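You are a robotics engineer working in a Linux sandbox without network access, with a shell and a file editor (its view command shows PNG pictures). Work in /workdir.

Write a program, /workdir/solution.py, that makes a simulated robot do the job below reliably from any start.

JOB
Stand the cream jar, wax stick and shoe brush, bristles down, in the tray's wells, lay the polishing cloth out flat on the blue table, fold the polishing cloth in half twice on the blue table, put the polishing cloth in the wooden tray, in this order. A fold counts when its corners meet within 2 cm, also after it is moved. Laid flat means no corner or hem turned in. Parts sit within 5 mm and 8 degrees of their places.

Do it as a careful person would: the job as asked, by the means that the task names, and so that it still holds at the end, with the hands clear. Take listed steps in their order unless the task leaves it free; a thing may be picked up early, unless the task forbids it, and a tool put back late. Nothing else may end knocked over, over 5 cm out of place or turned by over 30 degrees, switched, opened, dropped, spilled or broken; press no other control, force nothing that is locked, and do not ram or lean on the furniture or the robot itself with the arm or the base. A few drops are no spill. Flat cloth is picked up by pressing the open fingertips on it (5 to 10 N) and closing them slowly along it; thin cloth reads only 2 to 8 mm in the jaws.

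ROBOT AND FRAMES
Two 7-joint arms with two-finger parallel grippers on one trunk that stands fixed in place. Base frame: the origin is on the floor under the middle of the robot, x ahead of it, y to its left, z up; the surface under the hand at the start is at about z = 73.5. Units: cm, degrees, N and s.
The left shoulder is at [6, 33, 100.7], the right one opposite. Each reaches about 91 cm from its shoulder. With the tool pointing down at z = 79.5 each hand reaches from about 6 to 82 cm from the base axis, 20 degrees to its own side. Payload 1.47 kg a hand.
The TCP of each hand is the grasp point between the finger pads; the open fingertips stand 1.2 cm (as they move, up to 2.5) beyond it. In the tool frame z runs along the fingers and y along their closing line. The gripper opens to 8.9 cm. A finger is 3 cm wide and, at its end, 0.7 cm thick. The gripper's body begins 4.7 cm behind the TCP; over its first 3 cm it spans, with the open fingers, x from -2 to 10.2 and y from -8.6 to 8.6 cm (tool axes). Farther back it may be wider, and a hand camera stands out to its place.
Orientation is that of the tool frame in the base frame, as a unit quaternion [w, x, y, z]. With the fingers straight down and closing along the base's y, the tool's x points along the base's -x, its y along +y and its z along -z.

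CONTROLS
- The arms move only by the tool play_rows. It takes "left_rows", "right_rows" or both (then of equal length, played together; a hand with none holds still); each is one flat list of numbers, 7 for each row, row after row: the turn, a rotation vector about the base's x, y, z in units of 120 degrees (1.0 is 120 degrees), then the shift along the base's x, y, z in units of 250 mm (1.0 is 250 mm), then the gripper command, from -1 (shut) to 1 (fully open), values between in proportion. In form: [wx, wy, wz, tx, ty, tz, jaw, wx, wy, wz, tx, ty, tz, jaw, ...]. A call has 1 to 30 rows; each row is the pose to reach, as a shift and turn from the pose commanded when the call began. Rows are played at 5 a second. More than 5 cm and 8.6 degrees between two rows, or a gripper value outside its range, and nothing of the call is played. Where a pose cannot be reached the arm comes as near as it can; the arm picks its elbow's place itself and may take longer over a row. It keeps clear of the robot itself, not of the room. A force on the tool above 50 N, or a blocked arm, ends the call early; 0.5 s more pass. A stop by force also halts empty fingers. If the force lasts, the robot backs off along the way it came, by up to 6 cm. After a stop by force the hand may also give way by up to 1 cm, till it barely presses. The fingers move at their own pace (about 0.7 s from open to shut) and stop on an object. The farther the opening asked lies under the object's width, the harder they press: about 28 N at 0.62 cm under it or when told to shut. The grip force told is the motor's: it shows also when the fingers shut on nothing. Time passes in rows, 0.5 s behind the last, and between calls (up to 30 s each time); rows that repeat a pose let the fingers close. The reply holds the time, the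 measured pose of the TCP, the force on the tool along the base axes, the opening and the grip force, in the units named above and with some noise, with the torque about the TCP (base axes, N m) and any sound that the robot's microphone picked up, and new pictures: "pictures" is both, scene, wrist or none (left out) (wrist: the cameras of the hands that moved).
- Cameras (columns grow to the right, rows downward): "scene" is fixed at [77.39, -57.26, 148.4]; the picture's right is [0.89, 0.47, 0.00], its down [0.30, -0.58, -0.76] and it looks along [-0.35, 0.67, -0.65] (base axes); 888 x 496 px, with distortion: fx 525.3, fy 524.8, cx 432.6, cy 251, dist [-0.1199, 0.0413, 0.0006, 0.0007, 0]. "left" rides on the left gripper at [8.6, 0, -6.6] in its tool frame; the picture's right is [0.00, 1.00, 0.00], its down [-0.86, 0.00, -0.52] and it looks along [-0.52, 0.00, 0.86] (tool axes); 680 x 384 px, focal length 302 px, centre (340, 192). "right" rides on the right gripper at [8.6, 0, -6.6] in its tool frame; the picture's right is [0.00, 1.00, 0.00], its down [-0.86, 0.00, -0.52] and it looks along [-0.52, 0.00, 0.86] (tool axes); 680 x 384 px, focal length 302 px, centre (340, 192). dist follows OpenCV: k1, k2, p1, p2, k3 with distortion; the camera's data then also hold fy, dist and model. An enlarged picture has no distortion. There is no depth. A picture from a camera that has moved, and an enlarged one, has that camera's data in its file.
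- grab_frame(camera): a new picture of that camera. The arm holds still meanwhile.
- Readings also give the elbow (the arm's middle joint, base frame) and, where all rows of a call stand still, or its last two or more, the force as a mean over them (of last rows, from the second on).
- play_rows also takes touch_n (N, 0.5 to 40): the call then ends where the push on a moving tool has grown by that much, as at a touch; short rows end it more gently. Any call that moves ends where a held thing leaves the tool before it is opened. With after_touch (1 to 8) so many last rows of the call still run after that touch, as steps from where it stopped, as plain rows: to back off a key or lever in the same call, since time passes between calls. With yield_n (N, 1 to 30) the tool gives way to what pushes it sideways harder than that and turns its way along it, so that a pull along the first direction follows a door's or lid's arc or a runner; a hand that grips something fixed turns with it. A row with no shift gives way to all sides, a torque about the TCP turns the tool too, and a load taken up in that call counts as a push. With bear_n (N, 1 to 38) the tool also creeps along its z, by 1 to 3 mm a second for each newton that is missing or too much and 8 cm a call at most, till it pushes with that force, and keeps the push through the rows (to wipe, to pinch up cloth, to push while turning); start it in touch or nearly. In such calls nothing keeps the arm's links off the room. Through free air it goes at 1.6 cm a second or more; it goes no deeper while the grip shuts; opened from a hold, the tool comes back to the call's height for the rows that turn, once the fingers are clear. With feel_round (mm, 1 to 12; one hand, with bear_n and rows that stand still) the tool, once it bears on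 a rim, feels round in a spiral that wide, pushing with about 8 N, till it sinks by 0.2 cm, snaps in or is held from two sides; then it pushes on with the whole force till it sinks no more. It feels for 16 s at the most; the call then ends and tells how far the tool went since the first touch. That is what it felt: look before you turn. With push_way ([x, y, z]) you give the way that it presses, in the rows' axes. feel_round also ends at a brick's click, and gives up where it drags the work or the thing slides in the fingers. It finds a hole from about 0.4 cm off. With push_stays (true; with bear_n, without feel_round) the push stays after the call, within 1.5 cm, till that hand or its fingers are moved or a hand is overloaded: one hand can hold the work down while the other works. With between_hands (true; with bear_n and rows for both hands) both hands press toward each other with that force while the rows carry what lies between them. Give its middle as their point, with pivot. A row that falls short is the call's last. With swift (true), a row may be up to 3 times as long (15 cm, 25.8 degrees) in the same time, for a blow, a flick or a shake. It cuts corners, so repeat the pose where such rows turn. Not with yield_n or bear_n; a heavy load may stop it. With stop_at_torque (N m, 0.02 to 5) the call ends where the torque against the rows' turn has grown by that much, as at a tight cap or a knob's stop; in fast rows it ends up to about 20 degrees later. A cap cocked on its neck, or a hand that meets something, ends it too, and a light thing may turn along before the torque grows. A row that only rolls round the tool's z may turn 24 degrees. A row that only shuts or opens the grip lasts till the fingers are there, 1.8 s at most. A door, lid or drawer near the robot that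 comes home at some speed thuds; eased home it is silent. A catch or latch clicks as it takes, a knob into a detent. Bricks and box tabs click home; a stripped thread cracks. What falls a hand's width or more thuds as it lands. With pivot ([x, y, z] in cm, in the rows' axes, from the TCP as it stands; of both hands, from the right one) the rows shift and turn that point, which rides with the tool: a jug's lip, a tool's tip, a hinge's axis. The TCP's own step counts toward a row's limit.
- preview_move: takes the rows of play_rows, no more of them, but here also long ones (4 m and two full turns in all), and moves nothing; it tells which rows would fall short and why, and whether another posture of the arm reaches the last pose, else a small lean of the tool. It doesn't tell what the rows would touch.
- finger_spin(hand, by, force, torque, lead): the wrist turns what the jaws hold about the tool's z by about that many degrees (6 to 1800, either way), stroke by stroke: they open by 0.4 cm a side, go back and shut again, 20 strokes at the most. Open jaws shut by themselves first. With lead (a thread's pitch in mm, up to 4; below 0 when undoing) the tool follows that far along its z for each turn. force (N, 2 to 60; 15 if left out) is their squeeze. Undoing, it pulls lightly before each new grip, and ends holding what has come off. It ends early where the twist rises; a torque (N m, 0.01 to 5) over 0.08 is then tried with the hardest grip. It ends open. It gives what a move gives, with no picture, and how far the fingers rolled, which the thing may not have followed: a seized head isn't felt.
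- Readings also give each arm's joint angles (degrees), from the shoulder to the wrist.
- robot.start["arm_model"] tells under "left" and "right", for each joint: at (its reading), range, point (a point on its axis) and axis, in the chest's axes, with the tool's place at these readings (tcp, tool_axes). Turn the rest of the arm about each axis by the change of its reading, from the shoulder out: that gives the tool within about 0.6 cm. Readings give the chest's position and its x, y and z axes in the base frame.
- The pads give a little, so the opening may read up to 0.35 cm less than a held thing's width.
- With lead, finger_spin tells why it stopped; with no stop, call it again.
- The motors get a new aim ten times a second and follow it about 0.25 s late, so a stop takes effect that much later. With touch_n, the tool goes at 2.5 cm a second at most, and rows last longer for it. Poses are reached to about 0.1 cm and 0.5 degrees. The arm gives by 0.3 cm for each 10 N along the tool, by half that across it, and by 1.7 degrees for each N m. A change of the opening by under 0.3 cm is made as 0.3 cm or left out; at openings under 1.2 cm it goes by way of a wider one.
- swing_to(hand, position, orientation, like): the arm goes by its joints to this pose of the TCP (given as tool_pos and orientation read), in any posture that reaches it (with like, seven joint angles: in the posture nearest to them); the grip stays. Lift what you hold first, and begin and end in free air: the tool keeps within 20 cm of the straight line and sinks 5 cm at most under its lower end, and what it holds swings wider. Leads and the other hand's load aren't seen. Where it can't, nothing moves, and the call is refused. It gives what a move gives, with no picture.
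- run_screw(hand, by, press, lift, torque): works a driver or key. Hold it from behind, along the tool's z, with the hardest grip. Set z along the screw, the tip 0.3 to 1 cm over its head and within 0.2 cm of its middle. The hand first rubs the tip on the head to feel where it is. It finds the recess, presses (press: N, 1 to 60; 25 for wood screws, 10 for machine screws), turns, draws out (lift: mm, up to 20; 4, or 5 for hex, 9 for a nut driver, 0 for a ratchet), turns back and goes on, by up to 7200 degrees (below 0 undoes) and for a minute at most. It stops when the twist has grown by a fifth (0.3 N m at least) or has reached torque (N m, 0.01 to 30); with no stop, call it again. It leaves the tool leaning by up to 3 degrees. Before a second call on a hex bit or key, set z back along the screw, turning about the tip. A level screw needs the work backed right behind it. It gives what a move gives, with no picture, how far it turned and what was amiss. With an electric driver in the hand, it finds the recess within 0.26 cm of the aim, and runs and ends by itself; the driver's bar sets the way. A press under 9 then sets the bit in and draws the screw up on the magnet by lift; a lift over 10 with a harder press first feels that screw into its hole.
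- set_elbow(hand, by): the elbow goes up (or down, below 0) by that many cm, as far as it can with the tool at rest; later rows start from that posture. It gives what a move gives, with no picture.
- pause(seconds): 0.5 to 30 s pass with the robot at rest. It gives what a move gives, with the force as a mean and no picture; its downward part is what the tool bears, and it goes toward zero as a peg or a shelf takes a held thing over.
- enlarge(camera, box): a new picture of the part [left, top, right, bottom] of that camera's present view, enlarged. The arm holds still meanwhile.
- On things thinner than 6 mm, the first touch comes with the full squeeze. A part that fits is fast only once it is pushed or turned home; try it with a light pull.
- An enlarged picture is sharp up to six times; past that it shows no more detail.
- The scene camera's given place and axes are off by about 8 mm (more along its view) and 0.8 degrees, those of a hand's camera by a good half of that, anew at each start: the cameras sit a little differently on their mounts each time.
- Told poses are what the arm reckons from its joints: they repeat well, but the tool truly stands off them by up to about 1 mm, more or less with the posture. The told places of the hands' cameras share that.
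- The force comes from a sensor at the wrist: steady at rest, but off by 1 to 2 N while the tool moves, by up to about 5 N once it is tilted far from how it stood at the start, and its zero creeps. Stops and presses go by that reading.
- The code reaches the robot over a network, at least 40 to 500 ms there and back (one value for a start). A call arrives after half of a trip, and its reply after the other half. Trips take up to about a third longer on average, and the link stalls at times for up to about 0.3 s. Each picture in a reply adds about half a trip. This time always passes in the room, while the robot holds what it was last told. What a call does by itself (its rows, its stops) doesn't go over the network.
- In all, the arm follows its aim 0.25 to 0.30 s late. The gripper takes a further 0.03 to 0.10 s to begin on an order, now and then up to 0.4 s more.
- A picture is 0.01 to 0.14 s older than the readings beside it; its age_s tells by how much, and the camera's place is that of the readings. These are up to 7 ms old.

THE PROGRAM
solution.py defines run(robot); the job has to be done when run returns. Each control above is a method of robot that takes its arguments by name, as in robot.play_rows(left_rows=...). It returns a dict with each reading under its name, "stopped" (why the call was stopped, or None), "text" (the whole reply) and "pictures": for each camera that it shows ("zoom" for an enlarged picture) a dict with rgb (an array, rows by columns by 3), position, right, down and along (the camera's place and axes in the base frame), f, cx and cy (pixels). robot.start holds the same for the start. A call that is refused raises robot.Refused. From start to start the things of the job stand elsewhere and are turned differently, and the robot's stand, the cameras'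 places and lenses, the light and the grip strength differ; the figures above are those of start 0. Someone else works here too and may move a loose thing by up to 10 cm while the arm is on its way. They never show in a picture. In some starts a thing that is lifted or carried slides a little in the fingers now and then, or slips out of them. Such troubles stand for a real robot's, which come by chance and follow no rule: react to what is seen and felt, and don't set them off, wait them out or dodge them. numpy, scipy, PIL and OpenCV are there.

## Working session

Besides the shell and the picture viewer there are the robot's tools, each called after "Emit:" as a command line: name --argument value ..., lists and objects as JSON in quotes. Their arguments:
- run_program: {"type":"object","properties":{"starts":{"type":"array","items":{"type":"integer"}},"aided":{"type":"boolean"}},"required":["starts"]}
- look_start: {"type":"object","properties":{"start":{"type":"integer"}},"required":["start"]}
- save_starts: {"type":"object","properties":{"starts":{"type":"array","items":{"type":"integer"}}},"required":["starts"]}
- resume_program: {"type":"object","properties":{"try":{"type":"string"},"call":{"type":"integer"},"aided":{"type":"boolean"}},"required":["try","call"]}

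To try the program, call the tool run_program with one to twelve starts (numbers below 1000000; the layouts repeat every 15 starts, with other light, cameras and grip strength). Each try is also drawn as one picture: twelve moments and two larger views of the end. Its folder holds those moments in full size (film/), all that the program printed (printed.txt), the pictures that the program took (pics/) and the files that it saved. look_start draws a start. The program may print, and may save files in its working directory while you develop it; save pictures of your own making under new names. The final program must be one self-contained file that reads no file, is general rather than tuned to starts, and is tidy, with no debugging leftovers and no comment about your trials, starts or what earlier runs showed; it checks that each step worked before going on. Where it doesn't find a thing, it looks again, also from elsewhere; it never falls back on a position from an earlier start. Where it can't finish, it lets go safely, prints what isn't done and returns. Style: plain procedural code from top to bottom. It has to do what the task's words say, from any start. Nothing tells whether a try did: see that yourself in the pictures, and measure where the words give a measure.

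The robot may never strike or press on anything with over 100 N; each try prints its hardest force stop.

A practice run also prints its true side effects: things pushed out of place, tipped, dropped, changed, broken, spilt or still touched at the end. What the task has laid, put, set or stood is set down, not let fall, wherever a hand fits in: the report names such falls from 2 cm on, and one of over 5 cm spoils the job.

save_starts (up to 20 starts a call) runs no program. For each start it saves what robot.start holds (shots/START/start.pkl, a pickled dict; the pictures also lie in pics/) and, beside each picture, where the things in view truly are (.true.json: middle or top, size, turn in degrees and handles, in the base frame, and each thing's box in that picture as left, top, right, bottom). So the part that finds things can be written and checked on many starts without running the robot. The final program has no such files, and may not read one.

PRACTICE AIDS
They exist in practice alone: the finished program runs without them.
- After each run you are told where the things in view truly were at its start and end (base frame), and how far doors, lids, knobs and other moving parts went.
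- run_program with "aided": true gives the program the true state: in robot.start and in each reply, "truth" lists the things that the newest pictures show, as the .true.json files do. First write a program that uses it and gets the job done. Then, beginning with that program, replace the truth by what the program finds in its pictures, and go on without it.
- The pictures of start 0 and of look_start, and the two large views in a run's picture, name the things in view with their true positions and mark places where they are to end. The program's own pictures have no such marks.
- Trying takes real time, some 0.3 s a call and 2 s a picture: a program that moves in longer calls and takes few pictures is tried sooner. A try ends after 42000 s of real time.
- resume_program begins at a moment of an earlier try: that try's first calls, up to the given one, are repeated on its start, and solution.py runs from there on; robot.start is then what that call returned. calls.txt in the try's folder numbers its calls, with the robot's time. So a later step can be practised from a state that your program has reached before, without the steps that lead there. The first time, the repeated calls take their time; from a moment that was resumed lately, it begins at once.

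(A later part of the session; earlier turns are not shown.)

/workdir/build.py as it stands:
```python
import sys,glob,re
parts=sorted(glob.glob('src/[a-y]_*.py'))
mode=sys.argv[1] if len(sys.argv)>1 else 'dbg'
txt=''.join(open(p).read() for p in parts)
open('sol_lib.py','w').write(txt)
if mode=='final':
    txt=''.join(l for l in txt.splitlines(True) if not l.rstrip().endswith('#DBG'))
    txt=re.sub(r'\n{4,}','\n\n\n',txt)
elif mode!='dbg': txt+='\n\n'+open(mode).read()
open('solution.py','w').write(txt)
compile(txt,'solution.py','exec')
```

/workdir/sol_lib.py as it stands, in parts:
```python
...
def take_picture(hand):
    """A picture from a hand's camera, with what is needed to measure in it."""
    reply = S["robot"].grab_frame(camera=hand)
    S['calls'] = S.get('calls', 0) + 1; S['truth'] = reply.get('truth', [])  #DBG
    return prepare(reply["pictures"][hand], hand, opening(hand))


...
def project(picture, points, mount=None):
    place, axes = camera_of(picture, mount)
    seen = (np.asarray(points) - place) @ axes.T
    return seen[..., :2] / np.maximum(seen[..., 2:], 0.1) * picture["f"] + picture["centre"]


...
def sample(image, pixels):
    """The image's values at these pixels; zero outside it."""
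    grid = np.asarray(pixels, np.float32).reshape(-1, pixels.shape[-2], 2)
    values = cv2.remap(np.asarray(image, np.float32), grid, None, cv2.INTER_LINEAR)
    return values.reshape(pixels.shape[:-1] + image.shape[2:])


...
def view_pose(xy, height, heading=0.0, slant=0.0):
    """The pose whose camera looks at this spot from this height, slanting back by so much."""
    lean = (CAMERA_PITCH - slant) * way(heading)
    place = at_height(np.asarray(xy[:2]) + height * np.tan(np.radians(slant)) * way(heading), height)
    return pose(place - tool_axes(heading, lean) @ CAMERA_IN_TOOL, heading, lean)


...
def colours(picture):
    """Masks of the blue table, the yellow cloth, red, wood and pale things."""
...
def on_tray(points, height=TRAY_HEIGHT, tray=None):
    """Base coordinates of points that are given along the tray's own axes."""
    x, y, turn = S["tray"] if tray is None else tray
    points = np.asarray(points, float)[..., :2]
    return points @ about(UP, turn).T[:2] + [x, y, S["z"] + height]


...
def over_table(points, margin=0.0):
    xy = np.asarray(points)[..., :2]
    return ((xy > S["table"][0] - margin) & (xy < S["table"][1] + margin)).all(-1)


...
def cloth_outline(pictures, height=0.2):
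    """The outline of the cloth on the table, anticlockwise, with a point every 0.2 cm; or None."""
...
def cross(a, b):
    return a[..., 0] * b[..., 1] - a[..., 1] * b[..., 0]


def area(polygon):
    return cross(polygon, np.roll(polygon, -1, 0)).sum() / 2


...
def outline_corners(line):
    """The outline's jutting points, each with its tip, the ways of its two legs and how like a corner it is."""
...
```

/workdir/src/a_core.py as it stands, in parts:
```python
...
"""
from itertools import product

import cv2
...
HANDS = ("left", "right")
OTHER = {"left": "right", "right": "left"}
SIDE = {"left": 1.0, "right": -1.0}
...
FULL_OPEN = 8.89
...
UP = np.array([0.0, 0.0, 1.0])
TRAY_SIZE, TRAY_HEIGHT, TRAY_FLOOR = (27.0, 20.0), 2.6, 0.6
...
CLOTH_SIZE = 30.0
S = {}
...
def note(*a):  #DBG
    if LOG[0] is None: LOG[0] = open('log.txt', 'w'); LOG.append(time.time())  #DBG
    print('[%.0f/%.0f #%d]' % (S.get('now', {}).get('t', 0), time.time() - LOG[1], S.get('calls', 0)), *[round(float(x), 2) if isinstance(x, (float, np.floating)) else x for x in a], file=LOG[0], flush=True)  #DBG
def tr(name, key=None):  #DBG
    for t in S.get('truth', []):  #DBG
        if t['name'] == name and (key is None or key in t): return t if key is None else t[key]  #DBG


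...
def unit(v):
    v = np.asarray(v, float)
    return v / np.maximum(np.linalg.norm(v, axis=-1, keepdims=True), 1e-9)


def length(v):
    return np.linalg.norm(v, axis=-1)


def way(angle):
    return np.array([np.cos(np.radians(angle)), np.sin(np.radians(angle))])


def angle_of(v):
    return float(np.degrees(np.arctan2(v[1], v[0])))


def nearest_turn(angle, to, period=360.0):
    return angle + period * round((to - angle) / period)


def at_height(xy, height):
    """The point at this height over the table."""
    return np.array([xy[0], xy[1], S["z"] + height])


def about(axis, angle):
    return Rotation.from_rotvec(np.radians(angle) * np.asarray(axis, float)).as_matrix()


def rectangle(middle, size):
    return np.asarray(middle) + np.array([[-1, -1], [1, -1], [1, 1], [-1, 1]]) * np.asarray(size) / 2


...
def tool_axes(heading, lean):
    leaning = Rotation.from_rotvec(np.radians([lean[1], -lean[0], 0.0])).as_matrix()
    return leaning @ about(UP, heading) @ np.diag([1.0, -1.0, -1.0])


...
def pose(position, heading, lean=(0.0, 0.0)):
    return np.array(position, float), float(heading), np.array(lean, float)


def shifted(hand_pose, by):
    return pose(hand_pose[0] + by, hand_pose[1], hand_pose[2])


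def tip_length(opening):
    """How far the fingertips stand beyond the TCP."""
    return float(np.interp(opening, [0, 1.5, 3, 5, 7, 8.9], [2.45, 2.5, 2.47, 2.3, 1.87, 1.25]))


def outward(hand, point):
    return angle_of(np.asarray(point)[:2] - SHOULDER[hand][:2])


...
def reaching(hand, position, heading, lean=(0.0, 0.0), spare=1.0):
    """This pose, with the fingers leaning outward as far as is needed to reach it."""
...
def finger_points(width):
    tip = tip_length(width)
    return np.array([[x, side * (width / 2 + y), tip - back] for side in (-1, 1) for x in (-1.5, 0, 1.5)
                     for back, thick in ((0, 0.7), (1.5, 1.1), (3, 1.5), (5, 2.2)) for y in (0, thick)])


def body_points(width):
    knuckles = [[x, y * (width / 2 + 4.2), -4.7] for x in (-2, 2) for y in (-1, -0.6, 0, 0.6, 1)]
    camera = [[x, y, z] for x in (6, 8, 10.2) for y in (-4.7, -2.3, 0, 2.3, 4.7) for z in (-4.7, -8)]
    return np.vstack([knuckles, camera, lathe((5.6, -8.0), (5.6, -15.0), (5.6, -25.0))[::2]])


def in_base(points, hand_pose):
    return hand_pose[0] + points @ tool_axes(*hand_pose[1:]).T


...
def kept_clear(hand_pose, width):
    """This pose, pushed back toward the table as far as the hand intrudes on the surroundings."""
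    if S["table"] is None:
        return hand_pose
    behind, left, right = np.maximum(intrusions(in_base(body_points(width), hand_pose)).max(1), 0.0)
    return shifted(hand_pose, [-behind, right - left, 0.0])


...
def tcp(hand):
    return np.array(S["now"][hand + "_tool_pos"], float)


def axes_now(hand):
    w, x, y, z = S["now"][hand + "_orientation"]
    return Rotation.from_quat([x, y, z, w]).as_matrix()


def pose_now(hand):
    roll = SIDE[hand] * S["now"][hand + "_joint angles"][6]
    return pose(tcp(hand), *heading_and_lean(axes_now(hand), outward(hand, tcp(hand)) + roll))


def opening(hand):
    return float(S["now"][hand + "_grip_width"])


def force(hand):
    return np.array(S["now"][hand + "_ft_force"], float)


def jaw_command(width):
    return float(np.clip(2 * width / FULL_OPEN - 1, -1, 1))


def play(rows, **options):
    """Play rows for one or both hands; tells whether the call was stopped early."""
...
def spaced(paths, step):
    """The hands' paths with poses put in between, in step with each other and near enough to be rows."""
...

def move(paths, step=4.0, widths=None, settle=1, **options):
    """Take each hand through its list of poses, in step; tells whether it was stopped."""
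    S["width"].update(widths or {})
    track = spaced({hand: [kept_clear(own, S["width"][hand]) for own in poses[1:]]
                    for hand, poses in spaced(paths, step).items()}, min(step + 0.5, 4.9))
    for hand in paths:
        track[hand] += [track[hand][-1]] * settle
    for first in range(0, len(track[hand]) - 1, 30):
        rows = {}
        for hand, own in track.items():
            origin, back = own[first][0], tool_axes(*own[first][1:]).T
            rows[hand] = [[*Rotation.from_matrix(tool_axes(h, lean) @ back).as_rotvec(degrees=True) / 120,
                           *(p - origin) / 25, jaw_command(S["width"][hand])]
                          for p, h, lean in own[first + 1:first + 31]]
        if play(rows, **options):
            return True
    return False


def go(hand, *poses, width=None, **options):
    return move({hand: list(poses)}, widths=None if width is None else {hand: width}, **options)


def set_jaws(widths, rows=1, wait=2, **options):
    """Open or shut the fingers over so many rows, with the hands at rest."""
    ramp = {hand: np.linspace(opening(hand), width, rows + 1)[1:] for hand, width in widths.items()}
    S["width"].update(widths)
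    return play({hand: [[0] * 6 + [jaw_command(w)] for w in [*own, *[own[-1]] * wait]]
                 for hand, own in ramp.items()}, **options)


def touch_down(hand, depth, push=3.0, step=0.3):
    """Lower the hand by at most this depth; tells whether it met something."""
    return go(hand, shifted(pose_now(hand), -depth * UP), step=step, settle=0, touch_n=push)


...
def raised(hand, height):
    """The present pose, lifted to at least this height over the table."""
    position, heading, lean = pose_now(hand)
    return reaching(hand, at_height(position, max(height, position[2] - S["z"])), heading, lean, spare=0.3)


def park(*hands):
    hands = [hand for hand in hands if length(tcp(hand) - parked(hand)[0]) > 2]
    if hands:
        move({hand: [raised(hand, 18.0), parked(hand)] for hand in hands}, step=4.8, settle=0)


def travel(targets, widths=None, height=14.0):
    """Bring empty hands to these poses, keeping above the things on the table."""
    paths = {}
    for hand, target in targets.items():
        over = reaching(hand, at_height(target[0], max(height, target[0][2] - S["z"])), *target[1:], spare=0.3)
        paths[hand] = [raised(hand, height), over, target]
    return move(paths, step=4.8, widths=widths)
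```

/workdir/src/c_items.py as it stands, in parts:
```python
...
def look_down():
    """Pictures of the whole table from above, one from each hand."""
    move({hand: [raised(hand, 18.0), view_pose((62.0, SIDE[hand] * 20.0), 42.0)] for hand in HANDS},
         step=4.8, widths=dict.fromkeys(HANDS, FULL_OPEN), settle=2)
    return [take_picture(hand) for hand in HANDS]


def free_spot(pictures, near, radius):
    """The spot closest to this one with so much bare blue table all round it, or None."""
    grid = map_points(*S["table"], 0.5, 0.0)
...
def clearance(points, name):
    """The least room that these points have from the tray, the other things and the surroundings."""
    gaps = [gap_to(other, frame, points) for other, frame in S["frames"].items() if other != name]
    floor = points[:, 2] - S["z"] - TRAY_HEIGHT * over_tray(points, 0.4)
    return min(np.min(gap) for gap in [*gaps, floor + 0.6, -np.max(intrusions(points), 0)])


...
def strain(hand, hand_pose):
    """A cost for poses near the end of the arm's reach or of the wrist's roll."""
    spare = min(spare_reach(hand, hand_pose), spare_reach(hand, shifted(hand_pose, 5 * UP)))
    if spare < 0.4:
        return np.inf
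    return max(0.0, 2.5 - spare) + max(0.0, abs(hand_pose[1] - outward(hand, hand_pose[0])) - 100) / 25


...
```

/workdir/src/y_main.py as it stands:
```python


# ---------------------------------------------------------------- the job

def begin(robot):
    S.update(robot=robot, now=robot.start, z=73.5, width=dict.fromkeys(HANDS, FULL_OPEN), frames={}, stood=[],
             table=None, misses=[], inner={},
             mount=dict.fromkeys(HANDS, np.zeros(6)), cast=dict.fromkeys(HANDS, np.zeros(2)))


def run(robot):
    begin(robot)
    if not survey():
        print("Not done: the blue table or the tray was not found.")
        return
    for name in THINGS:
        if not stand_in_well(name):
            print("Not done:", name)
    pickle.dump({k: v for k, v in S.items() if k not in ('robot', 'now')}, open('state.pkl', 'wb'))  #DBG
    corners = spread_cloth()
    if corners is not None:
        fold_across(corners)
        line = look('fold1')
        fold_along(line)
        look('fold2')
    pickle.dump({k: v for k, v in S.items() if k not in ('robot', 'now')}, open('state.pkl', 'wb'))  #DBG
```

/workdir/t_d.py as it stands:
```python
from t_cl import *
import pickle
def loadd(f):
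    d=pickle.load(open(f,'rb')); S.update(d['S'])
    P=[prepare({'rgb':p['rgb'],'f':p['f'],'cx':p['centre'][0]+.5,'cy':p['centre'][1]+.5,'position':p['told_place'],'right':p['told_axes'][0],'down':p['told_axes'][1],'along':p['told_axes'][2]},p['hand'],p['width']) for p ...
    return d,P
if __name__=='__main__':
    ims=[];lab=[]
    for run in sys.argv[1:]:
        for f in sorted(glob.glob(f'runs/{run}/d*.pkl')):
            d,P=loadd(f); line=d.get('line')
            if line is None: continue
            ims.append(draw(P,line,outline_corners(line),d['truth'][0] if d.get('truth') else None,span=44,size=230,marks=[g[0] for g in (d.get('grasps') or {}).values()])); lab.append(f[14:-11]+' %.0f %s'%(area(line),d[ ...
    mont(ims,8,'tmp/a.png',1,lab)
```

```bash
cd /workdir && mkdir -p old && cp -r src old/src016 && python3 - <<'E'
import re
p='src/a_core.py'; s=open(p).read()
s=s.replace("from itertools import product\n","import re\nfrom itertools import product\n")
a=s.index("def move(paths"); b=s.index("def go(hand")
s=s[:a]+'''def rows_to(hand, poses):
    """The rows that take this hand from where it is through these poses."""
    origin, back = tcp(hand), axes_now(hand).T
    return [[*Rotation.from_matrix(tool_axes(heading, lean) @ back).as_rotvec(degrees=True) / 120,
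             *(position - origin) / 25, jaw_command(S["width"][hand])] for position, heading, lean in poses]


def reachable(paths):
    """Whether the arms can follow these paths together."""
    rows = {hand + "_rows": np.ravel(rows_to(hand, poses)).tolist() for hand, poses in paths.items()}
    try:
        text = S["robot"].preview_move(**rows)["text"]
    except S["robot"].Refused:
        note('preview refused')  #DBG
        return False
    if "fall short" in text: note('preview', text[:150].replace('\\n', ' '))  #DBG
    return "fall short" not in text


def move(paths, step=4.0, widths=None, settle=1, **options):
    """Take each hand through its list of poses, in step; tells whether it was stopped."""
    S["width"].update(widths or {})
    ahead = {hand: [kept_clear(own, S["width"][hand]) for own in poses[1:] + poses[-1:] * settle]
             for hand, poses in spaced(paths, step).items()}
    shortfalls = 0
    while all(ahead.values()):
        track = spaced(ahead, min(step + 0.5, 4.9))
        if play({hand: rows_to(hand, poses[1:31]) for hand, poses in track.items()}, **options):
            return True
        short = re.search(r"out of reach.*?row (\\d+)", S["now"]["text"])
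        shortfalls += short is not None
        if shortfalls > 3:
            return True
        ahead = {hand: poses[31 if short is None else int(short[1]) + 1:] for hand, poses in track.items()}
    return False


def unwind(hand):
    """Bring the arm back to its first posture if its shoulder has wound far from it; the tool stays."""
    if np.abs(np.subtract(S["now"][hand + "_joint angles"], S["posture"][hand]))[[0, 2]].max() > 55:
        note('unwind', hand, S["now"][hand + "_joint angles"], S["posture"][hand])  #DBG
        try:
            S["now"] = S["robot"].swing_to(hand=hand, position=tcp(hand).tolist(), like=S["posture"][hand],
                                           orientation=S["now"][hand + "_orientation"])
        except S["robot"].Refused:
            note('unwind refused')  #DBG
            pass


'''+s[b:]
s=s.replace('''def park(*hands):''','''def park(*hands):''')
a=s.index("def travel(targets"); 
s=s[:a]+'''def approach(hand, target, height):
    """A path to this pose that keeps at this height over the table on its way."""
    over = reaching(hand, at_height(target[0], max(height, target[0][2] - S["z"])), *target[1:], spare=0.3)
    return [raised(hand, height), over, target]


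def travel(targets, widths=None, height=14.0):
    """Bring empty hands to these poses, keeping above the things on the table."""
    return move({hand: approach(hand, target, height) for hand, target in targets.items()}, step=4.8, widths=widths)
'''
open(p,'w').write(s)

p='src/c_items.py'; s=open(p).read()
s=s.replace('''         step=4.8, widths=dict.fromkeys(HANDS, FULL_OPEN), settle=2)
    return [take_picture(hand) for hand in HANDS]
''','''         step=4.8, widths=dict.fromkeys(HANDS, FULL_OPEN), settle=2)
    for hand in HANDS:
        S["posture"].setdefault(hand, list(S["now"][hand + "_joint angles"]))
        unwind(hand)
    return [take_picture(hand) for hand in HANDS]
''')
open(p,'w').write(s)
p='src/y_main.py'; s=open(p).read()
s=s.replace("inner={},","inner={}, posture={}, doubtful=[],")
open(p,'w').write(s)
E
cat > src/e_spread.py <<'E'


# ---------------------------------------------------------------- handling the cloth

PINCH_WIDTH = 4.0
ONE_LAYER, TWO_LAYERS = 0.17, 0.41


def lane():
    """The y of the middle of the free table beside the tray."""
    (_, right), (_, left) = S["table"]
    sides = on_tray(rectangle((0, 0), TRAY_SIZE))[:, 1]
    return (right + sides.min()) / 2 if sides.min() - right > left - sides.max() else (left + sides.max()) / 2


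def look_at_cloth(middle=None):
    """Pictures from both hands, looking down on the free part of the table."""
    middle = np.array([57.0, lane()] if middle is None else middle)
    views = {hand: reaching(hand, *view_pose(middle + [-5.0, SIDE[hand] * 13.0], 40.0)) for hand in HANDS}
    move({hand: [raised(hand, 12.0), views[hand]] for hand in HANDS}, step=4.8,
         widths=dict.fromkeys(HANDS, FULL_OPEN), settle=2)
    for hand in HANDS:
        unwind(hand)
    pictures = [take_picture(hand) for hand in HANDS]
    note('LOOK', cloth_truth())  #DBG
    return pictures
def cloth_truth():  #DBG
    t = tr('polishing cloth')  #DBG
    return (t['own_corners'], t['lies_open'], t['top_z']) if t else None  #DBG
def snap(tag):  #DBG
    S['truth'] = S['robot'].grab_frame(camera='scene').get('truth', []); note('snap', tag, cloth_truth(), *[(tcp(h), opening(h)) for h in HANDS])  #DBG
def dump(tag, **k):  #DBG
    pickle.dump({'S': {k: v for k, v in S.items() if k not in ('robot', 'now')}, **{a: [{x: y for x, y in p.items() if x in ('hand', 'width', 'rgb', 'f', 'centre', 'told_place', 'told_axes')} for p in b] if a == 'pictures' else b for a, b in k.items()}}, open('d%03d_%s.pkl' % (S['calls'], tag), 'wb'))  #DBG


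def has_moved(line, picture):
    """Whether this picture shows bare table where the cloth's rim should be."""
    rim = line + unit(np.roll(line, -5, 0) - np.roll(line, 5, 0))[:, ::-1] * [-0.8, 0.8]
    pixels = project(picture, np.c_[rim, np.full(len(rim), S["z"] + 0.2)])
    bare = sample(colours(picture)["blue"], pixels).sum() / max(sample(picture["clear"], pixels).sum(), 30)
    note('bare', bare)  #DBG
    return bare > 0.2


def pinch_pose(spot, heading, pitch=0.0, width=PINCH_WIDTH):
    """The pose at which the fingertips rest on the table at this spot."""
    lean = pitch * way(heading)
    axes = tool_axes(heading, lean)
    return pose(at_height(spot, 0.0) - tip_length(width) * axes[:, 2] + 1.2 * np.sign(pitch) * axes[:, 0], heading, lean)


def hand_points(hand_pose, width=PINCH_WIDTH):
    return in_base(np.vstack([finger_points(width), body_points(width)]), hand_pose)


def pinch_options(line, corner):
    """For each hand the poses that pinch the cloth near an outline's corner, each with its cost."""
    cell, options = 0.1, {hand: [] for hand in HANDS}
    mask = cv2.fillPoly(np.zeros((200, 200), np.uint8), [np.int32(np.round((line - corner["tip"]) / cell)) + 100], 1)
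    depth = cell * ndimage.distance_transform_edt(mask)
    offsets = np.mgrid[-6.4:6.5:0.2, -6.4:6.5:0.2].reshape(2, -1).T
    offsets = offsets[over_table(corner["tip"] + offsets, -2.5)]
    for heading in angle_of(corner["legs"][0]) + np.arange(0, 360, 15):
        tips = rectangle((0, 0), (1.8, PINCH_WIDTH + 1.2)) @ about(UP, heading)[:2, :2].T
        fitting = offsets[sample(depth, (offsets[:, None] + tips) / cell + 100).min(1) >= 0.6]
        for hand in HANDS if len(fitting) else ():
            offset, own = fitting[np.argmin(length(fitting))], nearest_turn(heading, outward(hand, corner["tip"]))
            for pitch in sorted(range(-25, 26, 5), key=abs):
                hand_pose = pinch_pose(corner["tip"] + offset, own, pitch)
                cost = strain(hand, hand_pose) + abs(pitch) / 8 + length(offset) / 2
                if cost < np.inf and clearance(hand_points(hand_pose), None) > 0.4:
                    options[hand].append((cost, hand_pose))
                    break
    return options


def rub(widths, slides, push):
    """Open or shut the pressed fingertips slowly, the hands sliding along by so much per cm of opening."""
    rows = {}
    for hand, slide in slides.items():
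        start = opening(hand)
        rows[hand] = [[0, 0, 0, *(np.append(slide, 0.0) * (start - w) / 2
                                  + (tip_length(w) - tip_length(start) - push) * UP) / 25, jaw_command(w)]
                      for w in [widths[0], *widths, widths[-1], widths[-1]]]
    S["width"].update(dict.fromkeys(slides, widths[-1]))
    play(rows)


def inward(hand):
    """The way from the outer finger to the one that is nearer the cloth's middle; zero if they are alike."""
    return S["inner"][hand] * way(pose_now(hand)[1] + 90)


def hover_over(hand, grasp):
    return reaching(hand, *shifted(grasp, 7.0 * UP), spare=0.3)


def pinch(grasps, line, width=PINCH_WIDTH, least=ONE_LAYER):
    """Press the open fingertips on the cloth and close them; gives the hands that then hold it."""
    travel({hand: hover_over(hand, own) for hand, own in grasps.items()}, dict.fromkeys(grasps, width), height=10.0)
    if has_moved(line, take_picture(next(iter(grasps)))):
        return []
    holding = []
    for attempt in range(3):
        aims = {hand: shifted(own, 0.5 * attempt * np.append(unit(line.mean(0) - own[0][:2]), 0.0))
                for hand, own in grasps.items() if hand not in holding}
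        move({hand: [shifted(own, 1.2 * UP)] for hand, own in aims.items()}, step=0.5, settle=0, touch_n=6.0,
             widths=dict.fromkeys(aims, width))
        for hand, own in aims.items():
            go(hand, shifted(own, -0.5 * UP), step=0.25, settle=0, touch_n=3.0)
            S["inner"][hand] = np.clip(1.5 * unit(line.mean(0) - own[0][:2]) @ way(own[1] + 90), -1, 1)
        note('touched', *[(tcp(h) - aims[h][0], force(h)[2]) for h in aims])  #DBG
        rub(np.linspace(width, 0.0, int(width / 0.45)), {hand: inward(hand) for hand in aims}, 0.33)
        note('closed', *[(opening(h), S['now'][h + '_grip_force'], force(h)[2]) for h in aims])  #DBG
        move({hand: [shifted(pose_now(hand), 1.5 * UP)] for hand in aims}, step=0.75)
        note('lifted', *[(h, opening(h)) for h in aims])  #DBG
        holding = [hand for hand in grasps if opening(hand) >= least]
        if len(holding) == len(grasps):
            break
        release([hand for hand in grasps if hand not in holding])
    return holding


def release(hands):
    """Set the pinched cloth down and rub the pinched ridge flat with the opening fingertips."""
    for hand in hands:
        touch_down(hand, tcp(hand)[2] - S["z"] - tip_length(0.0) + 0.2, push=2.5, step=0.25)
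    rub([0.0, *np.linspace(1.0, PINCH_WIDTH + 1.0, 8)], {hand: inward(hand) for hand in hands}, 0.15)
    move({hand: [raised(hand, 8.0)] for hand in hands}, step=2.0, settle=0)


def tip_pose(hand, xy, height, heading, lean=(0.0, 0.0)):
    """The pose with the shut fingertips at this place, leaning outward if need be."""
    tip = at_height(xy, height)
    _, _, lean = reaching(hand, tip - tip_length(0.0) * tool_axes(heading, lean)[:, 2], heading, lean, spare=0.8)
    return pose(tip - tip_length(0.0) * tool_axes(heading, lean)[:, 2], heading, lean)


# ---------------------------------------------------------------- laying the cloth out
# A lay is a list of stations: how far the fingertips are beyond the table's near edge, and how high.

LAY_BY_ONE = [(10.0, 38.0), (4.0, 38.0), (9.0, 24.0), (24.0, 9.0), (37.0, 1.5)]
LAY_OVER_EDGE = [(-5.0, 33.0), (-5.0, 15.0), (6.0, 9.0), (23.0, 4.0), (30.0, 1.2)]
LAY_TOWARD = [(38.0, 32.0), (41.0, 29.0), (37.0, 22.0), (24.0, 10.0), (14.0, 3.5), (8.0, 1.2)]


def along_lane(stations, gap, headings):
    """The hands' paths through these stations, side by side at this gap."""
    return {hand: [tip_pose(hand, (S["table"][0][0] + x, lane() + SIDE[hand] * gap / 2), height, heading)
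                   for x, height in stations] for hand, heading in headings.items()}


def side_by_side(grasps):
    """The gap between these grasps, and their headings once the hands have turned to stand side by side."""
    if len(grasps) == 1:
        return 0.0, {hand: float(np.clip(own[1], -60, 60)) for hand, own in grasps.items()}
    between = (grasps["left"][0] - grasps["right"][0])[:2]
    return length(between), {hand: own[1] + nearest_turn(90.0 - angle_of(between), 0.0) for hand, own in grasps.items()}


def lifted_off(grasps):
    by = [min(0.0, 60.0 - np.mean([own[0][0] for own in grasps.values()])) / 2, 0.0, 14.0]
    return {hand: reaching(hand, *shifted(own, by)) for hand, own in grasps.items()}


def hang_and_lay(hands, stations):
    """Lift the pinched cloth till it hangs free, draw it taut and lay it out through these stations."""
    grasps = {hand: pose_now(hand) for hand in hands}
    gap, headings = side_by_side(grasps)
    stopped = (move({hand: [own] for hand, own in lifted_off(grasps).items()}, step=3.0, settle=0)
               or move(along_lane([(max(stations[0][0], 10.0), stations[0][1])], gap, headings), step=3.0))
    if len(hands) == 2 and not stopped:
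        move(along_lane([(max(stations[0][0], 10.0), stations[0][1])], 34.0, headings), step=0.25, settle=0, touch_n=2.0)
        gap = side_by_side({hand: pose_now(hand) for hand in hands})[0] - 0.5
        note('taut', gap, opening('left'), opening('right'))  #DBG
        snap('hung')  #DBG
    stopped = stopped or move(along_lane(stations, gap, headings), step=2.5)
    holding = [hand for hand in hands if opening(hand) > 0.1]
    if stopped and len(hands) == 2 and holding:
        set_jaws({OTHER[holding[0]]: PINCH_WIDTH})
        park(OTHER[holding[0]])
        hang_and_lay(holding[:1], LAY_BY_ONE)
    elif holding:
        release(holding)


def joined(a, b):
    """Whether a straight side, as long as the cloth's, runs from one corner of an outline to the other."""
    between = b["tip"] - a["tip"]
    return abs(length(between) - CLOTH_SIZE + 1.0) < 2.5 and any(
        a["legs"][k] @ unit(between) > 0.92 and b["legs"][1 - k] @ unit(between) < -0.92 for k in (0, 1))


def pinch_choices(line):
    """Ways to pinch the cloth, by how much they promise to open it: grasps, whether they hold a whole side
    and whether the cloth lies beyond the hands."""
    corners = sorted(outline_corners(line), key=lambda corner: -corner["likeness"] + corner["angle"] / 500)[:7]
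    choices = []
    for corner in corners:
        corner["trust"] = 0.3 if any(length(corner["tip"] - spot) < 8 for spot in S["doubtful"]) else 1.0
        corner["options"] = pinch_options(line, corner)
        corner["worth"] = (6 * corner["likeness"] + max(0.0, 150 - corner["angle"]) / 40) * corner["trust"]
        choices += [(corner["worth"] - cost - 7, {hand: own}, False, False) for hand in HANDS
                    for cost, own in sorted(corner["options"][hand], key=lambda option: option[0])[:1]]
    for a, b in product(corners, corners):
        between = a["tip"] - b["tip"]
        span, turn = length(between), nearest_turn(90.0 - angle_of(between), 0.0)
        if span < 14 or abs(turn) > 110:
            continue
        side = joined(a, b) and min(a["trust"] * a["likeness"], b["trust"] * b["likeness"]) > 0.35
        beyond = cross(line.mean(0) - b["tip"], between) > 0
        worth = a["worth"] + b["worth"] + 6 * side + (1 + 3 * side) * (not beyond) - 2 * max(0.0, span - 32)
        options = [sorted(((cost + (1 + 3 * side) * abs(way(own[1] + turn)[0]) + max(0.0, abs(own[1] + turn) - 100) / 5
                            + abs(own[1] + turn - SIDE[hand] * 90) / 600, own)
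                           for cost, own in corner["options"][hand]), key=lambda option: option[0])[:4]
                   for hand, corner in zip(HANDS, (a, b))]
        pairs = [(worth - left_cost - right_cost - abs(turn) / 90, {"left": left, "right": right}, side, beyond)
                 for (left_cost, left), (right_cost, right) in product(*options)
                 if length(hand_points(left)[:, None] - hand_points(right)).min() > 4.0]
        choices += sorted(pairs, key=lambda choice: -choice[0])[:3]
    note('choices', *[(round(c[0], 1), [(o[0][:2].round(), round(o[1])) for o in c[1].values()], c[2], c[3]) for c in sorted(choices, key=lambda choice: -choice[0])[:1]])  #DBG
    return [choice[1:] for choice in sorted(choices, key=lambda choice: -choice[0])]


def can_lay(grasps, stations):
    """Whether the arms can reach these grasps and lay the cloth from them, with the idle one out of the way."""
    lifted, laying = lifted_off(grasps), along_lane(stations, *side_by_side(grasps))
    paths = {hand: [*approach(hand, hover_over(hand, own), 10.0), own, lifted[hand], *laying[hand]]
             for hand, own in grasps.items()}
    park(*[hand for hand in HANDS if hand not in grasps])
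    return reachable({hand: [kept_clear(own, PINCH_WIDTH) for own in poses] for hand, poses in paths.items()})


def flat_corners(line):
    """The cloth's four corners if it lies out flat, with nothing turned in; else None."""
    corners = [corner for corner in outline_corners(line) if corner["angle"] < 150]
    tips = np.array([corner["tip"] for corner in corners])
    sides = length(tips - np.roll(tips, 1, 0))
    note('square', sides, area(line), [round(c['angle']) for c in corners], [round(float(length(c['tip'] - line[c['index']])), 2) for c in corners])  #DBG
    if len(corners) != 4 or max(corner["angle"] for corner in corners) > 112:
        return None
    return tips if sides.min() > CLOTH_SIZE - 1.9 and area(line) > 0.93 * CLOTH_SIZE ** 2 else None


def spread_cloth():
    """Hang and lay the cloth till it lies flat; gives its outline, or None."""
    middle, lays = (66.0, lane()), []
    for _ in range(10):
        pictures = look_at_cloth(middle)
        middle = None
        line = cloth_outline(pictures)
        if line is None:
            continue
        if flat_corners(line) is not None:
            dump('flat', pictures=pictures, line=line, truth=cloth_truth())  #DBG
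            return line
        for grasps, side, beyond in pinch_choices(line)[:15]:
            toward = side and beyond and lays[-2:] != [LAY_TOWARD] * 2
            stations = LAY_BY_ONE if len(grasps) == 1 else LAY_TOWARD if toward else LAY_OVER_EDGE
            if can_lay(grasps, stations):
                break
        else:
            continue
        dump('spread', pictures=pictures, line=line, grasps=grasps, truth=cloth_truth())  #DBG
        holding = pinch(grasps, line)
        if not holding:
            continue
        if len(holding) == 1:
            park(OTHER[holding[0]])
            stations = LAY_BY_ONE
        doubled = [hand for hand in holding if opening(hand) > TWO_LAYERS or len(holding) == 1 or (beyond and not toward)]
        note('LAY', stations[0], side, beyond, doubled)  #DBG
        hang_and_lay(holding, stations)
        S["doubtful"] = [tcp(hand)[:2] for hand in doubled]
        lays.append(stations)
    return None
E
cat > src/f_fold.py <<'E'


# ---------------------------------------------------------------- folding

def look(tag):  #DBG
    P = look_at_cloth(); line = cloth_outline(P); dump(tag, pictures=P, line=line, truth=cloth_truth())  #DBG
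    c = np.array(cloth_truth()[0]); b = box_of(line); note(tag, area(line), 'box', length(b - np.roll(b, 1, 0))[:2], 'DIST', [round(float(length(c[i] - c[j])), 1) for i, j in ((0, 1), (1, 2), (2, 3), (3, 0), (0, 2), (1, 3))])  #DBG
    return line  #DBG


def ordered(corners):
    """The corners of an anticlockwise outline, beginning with the near right one."""
    corners = corners if area(corners) > 0 else corners[::-1]
    return np.roll(corners, -np.argmin(corners.sum(1)), 0)


def box_of(line):
    return ordered(cv2.boxPoints(cv2.minAreaRect(line.astype(np.float32))).astype(float))


def fold(line, ends, headings, goal, forward, tilt, width, least):
    """Pinch both ends of the crease, lift till the halves hang together, and lay them down with the crease
    leading, to end at the goal."""
    across = unit(ends["left"] - ends["right"])
    turn = nearest_turn(angle_of(forward) + 90.0 - angle_of(across), 0.0, 180.0)
    grasps = {hand: pinch_pose(ends[hand] - SIDE[hand] * 2.0 * across, headings[hand] - turn, width=width) for hand in HANDS}
    holding = pinch(grasps, line, width, least)
    if len(holding) < 2:
        if holding:
            release(holding)
        return False
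    half = length(tcp("left") - tcp("right")) / 2 * way(angle_of(across) + turn)
    move({hand: [shifted(pose_now(hand), 6.0 * UP)] for hand in HANDS}, step=2.0, settle=0)
    stations = [(19.0, 17.0, 0.0), (17.0, 13.0, 0.25), (11.0, 8.0, 0.6), (3.0, 2.5, 1.0), (0.0, 1.2, 1.0)]
    paths = {hand: [tip_pose(hand, goal - back * forward + SIDE[hand] * half, height, headings[hand], -share * tilt * forward)
                    for back, height, share in stations] for hand in HANDS}
    move({hand: [tip_pose(hand, (tcp(hand)[:2] * 2 + paths[hand][0][0][:2]) / 3, 17.0, headings[hand]), paths[hand][0]]
          for hand in HANDS}, step=2.0, settle=2)
    snap('fold hung')  #DBG
    move(paths, step=1.5)
    snap('fold held')  #DBG
    set_jaws(dict.fromkeys(HANDS, 2.5), wait=1)
    move({hand: [shifted(pose_now(hand), np.append(4.0 * forward, 1.0)),
                 shifted(pose_now(hand), np.append(5.0 * forward, 7.0))] for hand in HANDS}, step=1.0, settle=0)
    return True


def first_fold(line):
    near_right, far_right, far_left, near_left = ordered(flat_corners(line))
    ends = {"left": (near_left + near_right) / 2, "right": (far_left + far_right) / 2}
    return fold(line, ends, dict.fromkeys(HANDS, 0.0), np.array([S["table"][0][0] + 18.0, lane() + 6.0]), way(90.0),
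                25.0, PINCH_WIDTH, ONE_LAYER)


def second_fold(line):
    near_right, far_right, far_left, near_left = box_of(line)
    ends = {"left": (near_left + far_left) / 2, "right": (near_right + far_right) / 2}
    return fold(line, ends, {hand: SIDE[hand] * 90.0 for hand in HANDS}, np.array([S["table"][0][0] + 13.0, lane()]),
                way(180.0), 35.0, 4.5, TWO_LAYERS)
E
python3 - <<'E'
p='/workdir/src/y_main.py'; s=open(p).read()
a=s.index("    corners = spread_cloth()")
s=s[:a]+'''    line = spread_cloth()
    if line is not None:
        first_fold(line)
        line = look('fold1')
        second_fold(line)
        look('fold2')
    pickle.dump({k: v for k, v in S.items() if k not in ('robot', 'now')}, open('state.pkl', 'wb'))  #DBG
'''
open(p,'w').write(s)
E
python3 build.py && cat > t_p.py <<'E'
from t_d import *
import time
for f in sorted(glob.glob('runs/016_start0/d*.pkl')+glob.glob('runs/009_start14/d*.pkl')):
    d,P=loadd(f); S['doubtful']=[]; S['calls']=0; t=time.time()
    c=pinch_choices(d['line'])
    print(f[5:], round(time.time()-t,1), len(c), [([(h,o[0][:2].round().tolist(),round(o[1]),o[2].round().tolist()) for h,o in g.items()],s,b) for g,s,b in c[:1]], flat_corners(d['line']) is not None)
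E
python3 t_p.py; head -12 t_ov.py
```

```text
   choices (np.float64(-7.6), [(array([73., -1.]), 32)], False, False)
   square [12.69  8.28 17.91  6.48  5.32  4.67  1.22] 134.3620759314107 [115, 34, 112, 75, 139, 119, 103] [0.44, 0.36, 0.11, 0.75, 0.21, 0.66, 0.44]
009_start14/d097_spread.pkl 0.3 13 [([('right', [73.0, -1.0], 32, [9.0, 5.0])], False, False)] False
   choices (np.float64(13.2), [(array([62.,  7.]), 49), (array([ 48., -14.]), 62)], np.True_, np.True_)
   square [18.93  9.81 31.07 29.8 ] 468.88991750123796 [127, 103, 88, 87] [0.28, 0.3, 0.22, 0.36]
009_start14/d114_spread.pkl 0.4 49 [([('left', [62.0, 7.0], 49, [0.0, 0.0]), ('right', [48.0, -14.0], 62, [0.0, 0.0])], np.True_, np.True_)] False
   choices (np.float64(13.7), [(array([48.,  9.]), -100), (array([ 45., -17.]), 83)], np.True_, np.True_)
   square [29.19 24.34  2.09 26.29 23.21] 725.4368473154868 [95, 136, 122, 109, 98] [0.22, 0.0, 0.34, 0.38, 0.18]
009_start14/d131_spread.pkl 0.3 46 [([('left', [48.0, 9.0], -100, [-0.0, -0.0]), ('right', [45.0, -17.0], 83, [0.0, 0.0])], np.True_, np.True_)] False
   choices (np.float64(13.3), [(array([50.,  9.]), -86), (array([ 49., -17.]), 90)], np.True_, np.True_)
   square [29.25 23.75 24.35  5.11 20.49] 698.4200974195519 [90, 68, 129, 144, 101] [0.22, 0.0, 0.26, 0.17, 0.1]
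009_start14/d148_spread.pkl 0.3 37 [([('left', [50.0, 9.0], -86, [0.0, -0.0]), ('right', [49.0, -17.0], 90, [0.0, 0.0])], np.True_, np.True_)] False
   choices (np.float64(12.8), [(array([49.,  6.]), -97), (array([ 49., -20.]), 87)], np.True_, np.True_)
   square [29.26 20.13  4.79 25.48 23.28] 687.2051978518701 [101, 144, 113, 89, 95] [0.27, 0.32, 0.39, 0.31, 0.06]
009_start14/d165_spread.pkl 0.3 36 [([('left', [49.0, 6.0], -97, [-0.0, -0.0]), ('right', [49.0, -20.0], 87, [0.0, 0.0])], np.True_, np.True_)] False
   choices (np.float64(-5.5), [(array([ 73., -11.]), 18)], False, False)
   square [18.65  5.45 16.1   7.91 11.18] 194.927245919457 [105, 146, 103, 35, 80] [0.87, 0.4, 0.48, 0.78, 0.34]
016_start0/d076_spread.pkl 0.4 10 [([('right', [73.0, -11.0], 18, [0.0, 0.0])], False, False)] False
   choices (np.float64(-4.1), [(array([ 61., -17.]), 101)], False, False)
   square [ 7.27  7.58 11.87 22.79 13.  ] 261.7808431463643 [97, 138, 112, 103, 51] [0.26, 0.24, 0.21, 0.27, 0.0]
016_start0/d090_spread.pkl 0.3 12 [([('right', [61.0, -17.0], 101, [-0.0, 0.0])], False, False)] False
   choices (np.float64(4.2), [(array([71., -1.]), 11), (array([ 53., -14.]), 32)], False, np.True_)
   square [17.57 27.82  3.27 24.62] 404.2881561845946 [132, 95, 143, 92] [0.26, 0.22, 0.36, 0.24]
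016_start0/d107_spread.pkl 0.2 20 [([('left', [71.0, -1.0], 11, [10.0, 2.0]), ('right', [53.0, -14.0], 32, [0.0, 0.0])], False, np.True_)] False
   choices (np.float64(4.5), [(array([38.,  1.]), 51), (array([ 41., -22.]), -77)], False, np.True_)
   square [30.16 27.52 29.06] 448.8257816784765 [95, 65, 103] [0.25, 0.45, 0.29]
016_start0/d124_spread.pkl 0.2 34 [([('left', [38.0, 1.0], 51, [0.0, 0.0]), ('right', [41.0, -22.0], -77, [0.0, -0.0])], False, np.True_)] False
   choices (np.float64(12.0), [(array([ 44., -15.]), -4), (array([ 69., -20.]), -12)], np.True_, np.True_)
   square [18.33 28.38 28.55 26.84] 630.5716403723877 [95, 97, 51, 106] [0.45, 0.08, 0.52, 0.08]
016_start0/d141_spread.pkl 0.2 25 [([('left', [44.0, -15.0], -4, [0.0, -0.0]), ('right', [69.0, -20.0], -12, [0.0, -0.0])], np.True_, np.True_)] False
   choices (np.float64(18.1), [(array([65.,  0.]), -88), (array([ 63., -26.]), 85)], np.True_, np.False_)
   square [24.66  6.49 12.71 29.43 23.37] 581.6400123080455 [93, 145, 90, 88, 106] [0.23, 0.03, 0.32, 0.3, 0.18]
016_start0/d160_spread.pkl 0.3 33 [([('left', [65.0, 0.0], -88, [0.0, -0.0]), ('right', [63.0, -26.0], 85, [0.0, 0.0])], np.True_, np.False_)] False
   choices (np.float64(16.0), [(array([67.,  2.]), -93), (array([ 67., -24.]), -85)], np.True_, np.False_)
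   square [23.08 28.66 29.1  23.39  8.41] 838.122151444546 [95, 102, 101, 142, 132] [0.23, 0.06, 0.15, 0.22, 0.14]
016_start0/d177_spread.pkl 0.2 42 [([('left', [67.0, 2.0], -93, [-0.0, -0.0]), ('right', [67.0, -24.0], -85, [0.0, -0.0])], np.True_, np.False_)] False
   choices (np.float64(16.3), [(array([69.,  1.]), -99), (array([ 67., -24.]), -98)], np.True_, np.False_)
   square [23.76 28.4  27.96 22.78  8.24] 813.1021277557559 [96, 105, 91, 136, 134] [0.16, 0.06, 0.08, 0.13, 0.1]
016_start0/d194_spread.pkl 0.2 38 [([('left', [69.0, 1.0], -99, [-0.0, -0.0]), ('right', [67.0, -24.0], -98, [-0.0, -0.0])], np.True_, np.False_)] False
import sol_lib as L, dev, time, numpy as np, cv2, pickle, json
from sol_lib import *
from mont import mont
L.note=lambda *a:print('  ',*a)
def state(run):
    S.update(pickle.load(open(f'runs/{run}/state.pkl','rb')))
def pic(run,name,w):
    return prepare(dev.load(f'runs/{run}/pics/{name}.png'),'left' if 'left' in name else 'right',w)
def crop(p,P,pts,span=9,size=500):
    u=project(p,P);sc=size/(span*p['f']/length(p['told_place']-P))
    im=cv2.warpAffine(p['rgb'][:,:,::-1],np.array([[sc,0,size/2-sc*u[0]],[0,sc,size/2-sc*u[1]]]),(size,size),flags=cv2.INTER_CUBIC)
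    im=(255*(im/255.)**0.65).astype('u1')
```

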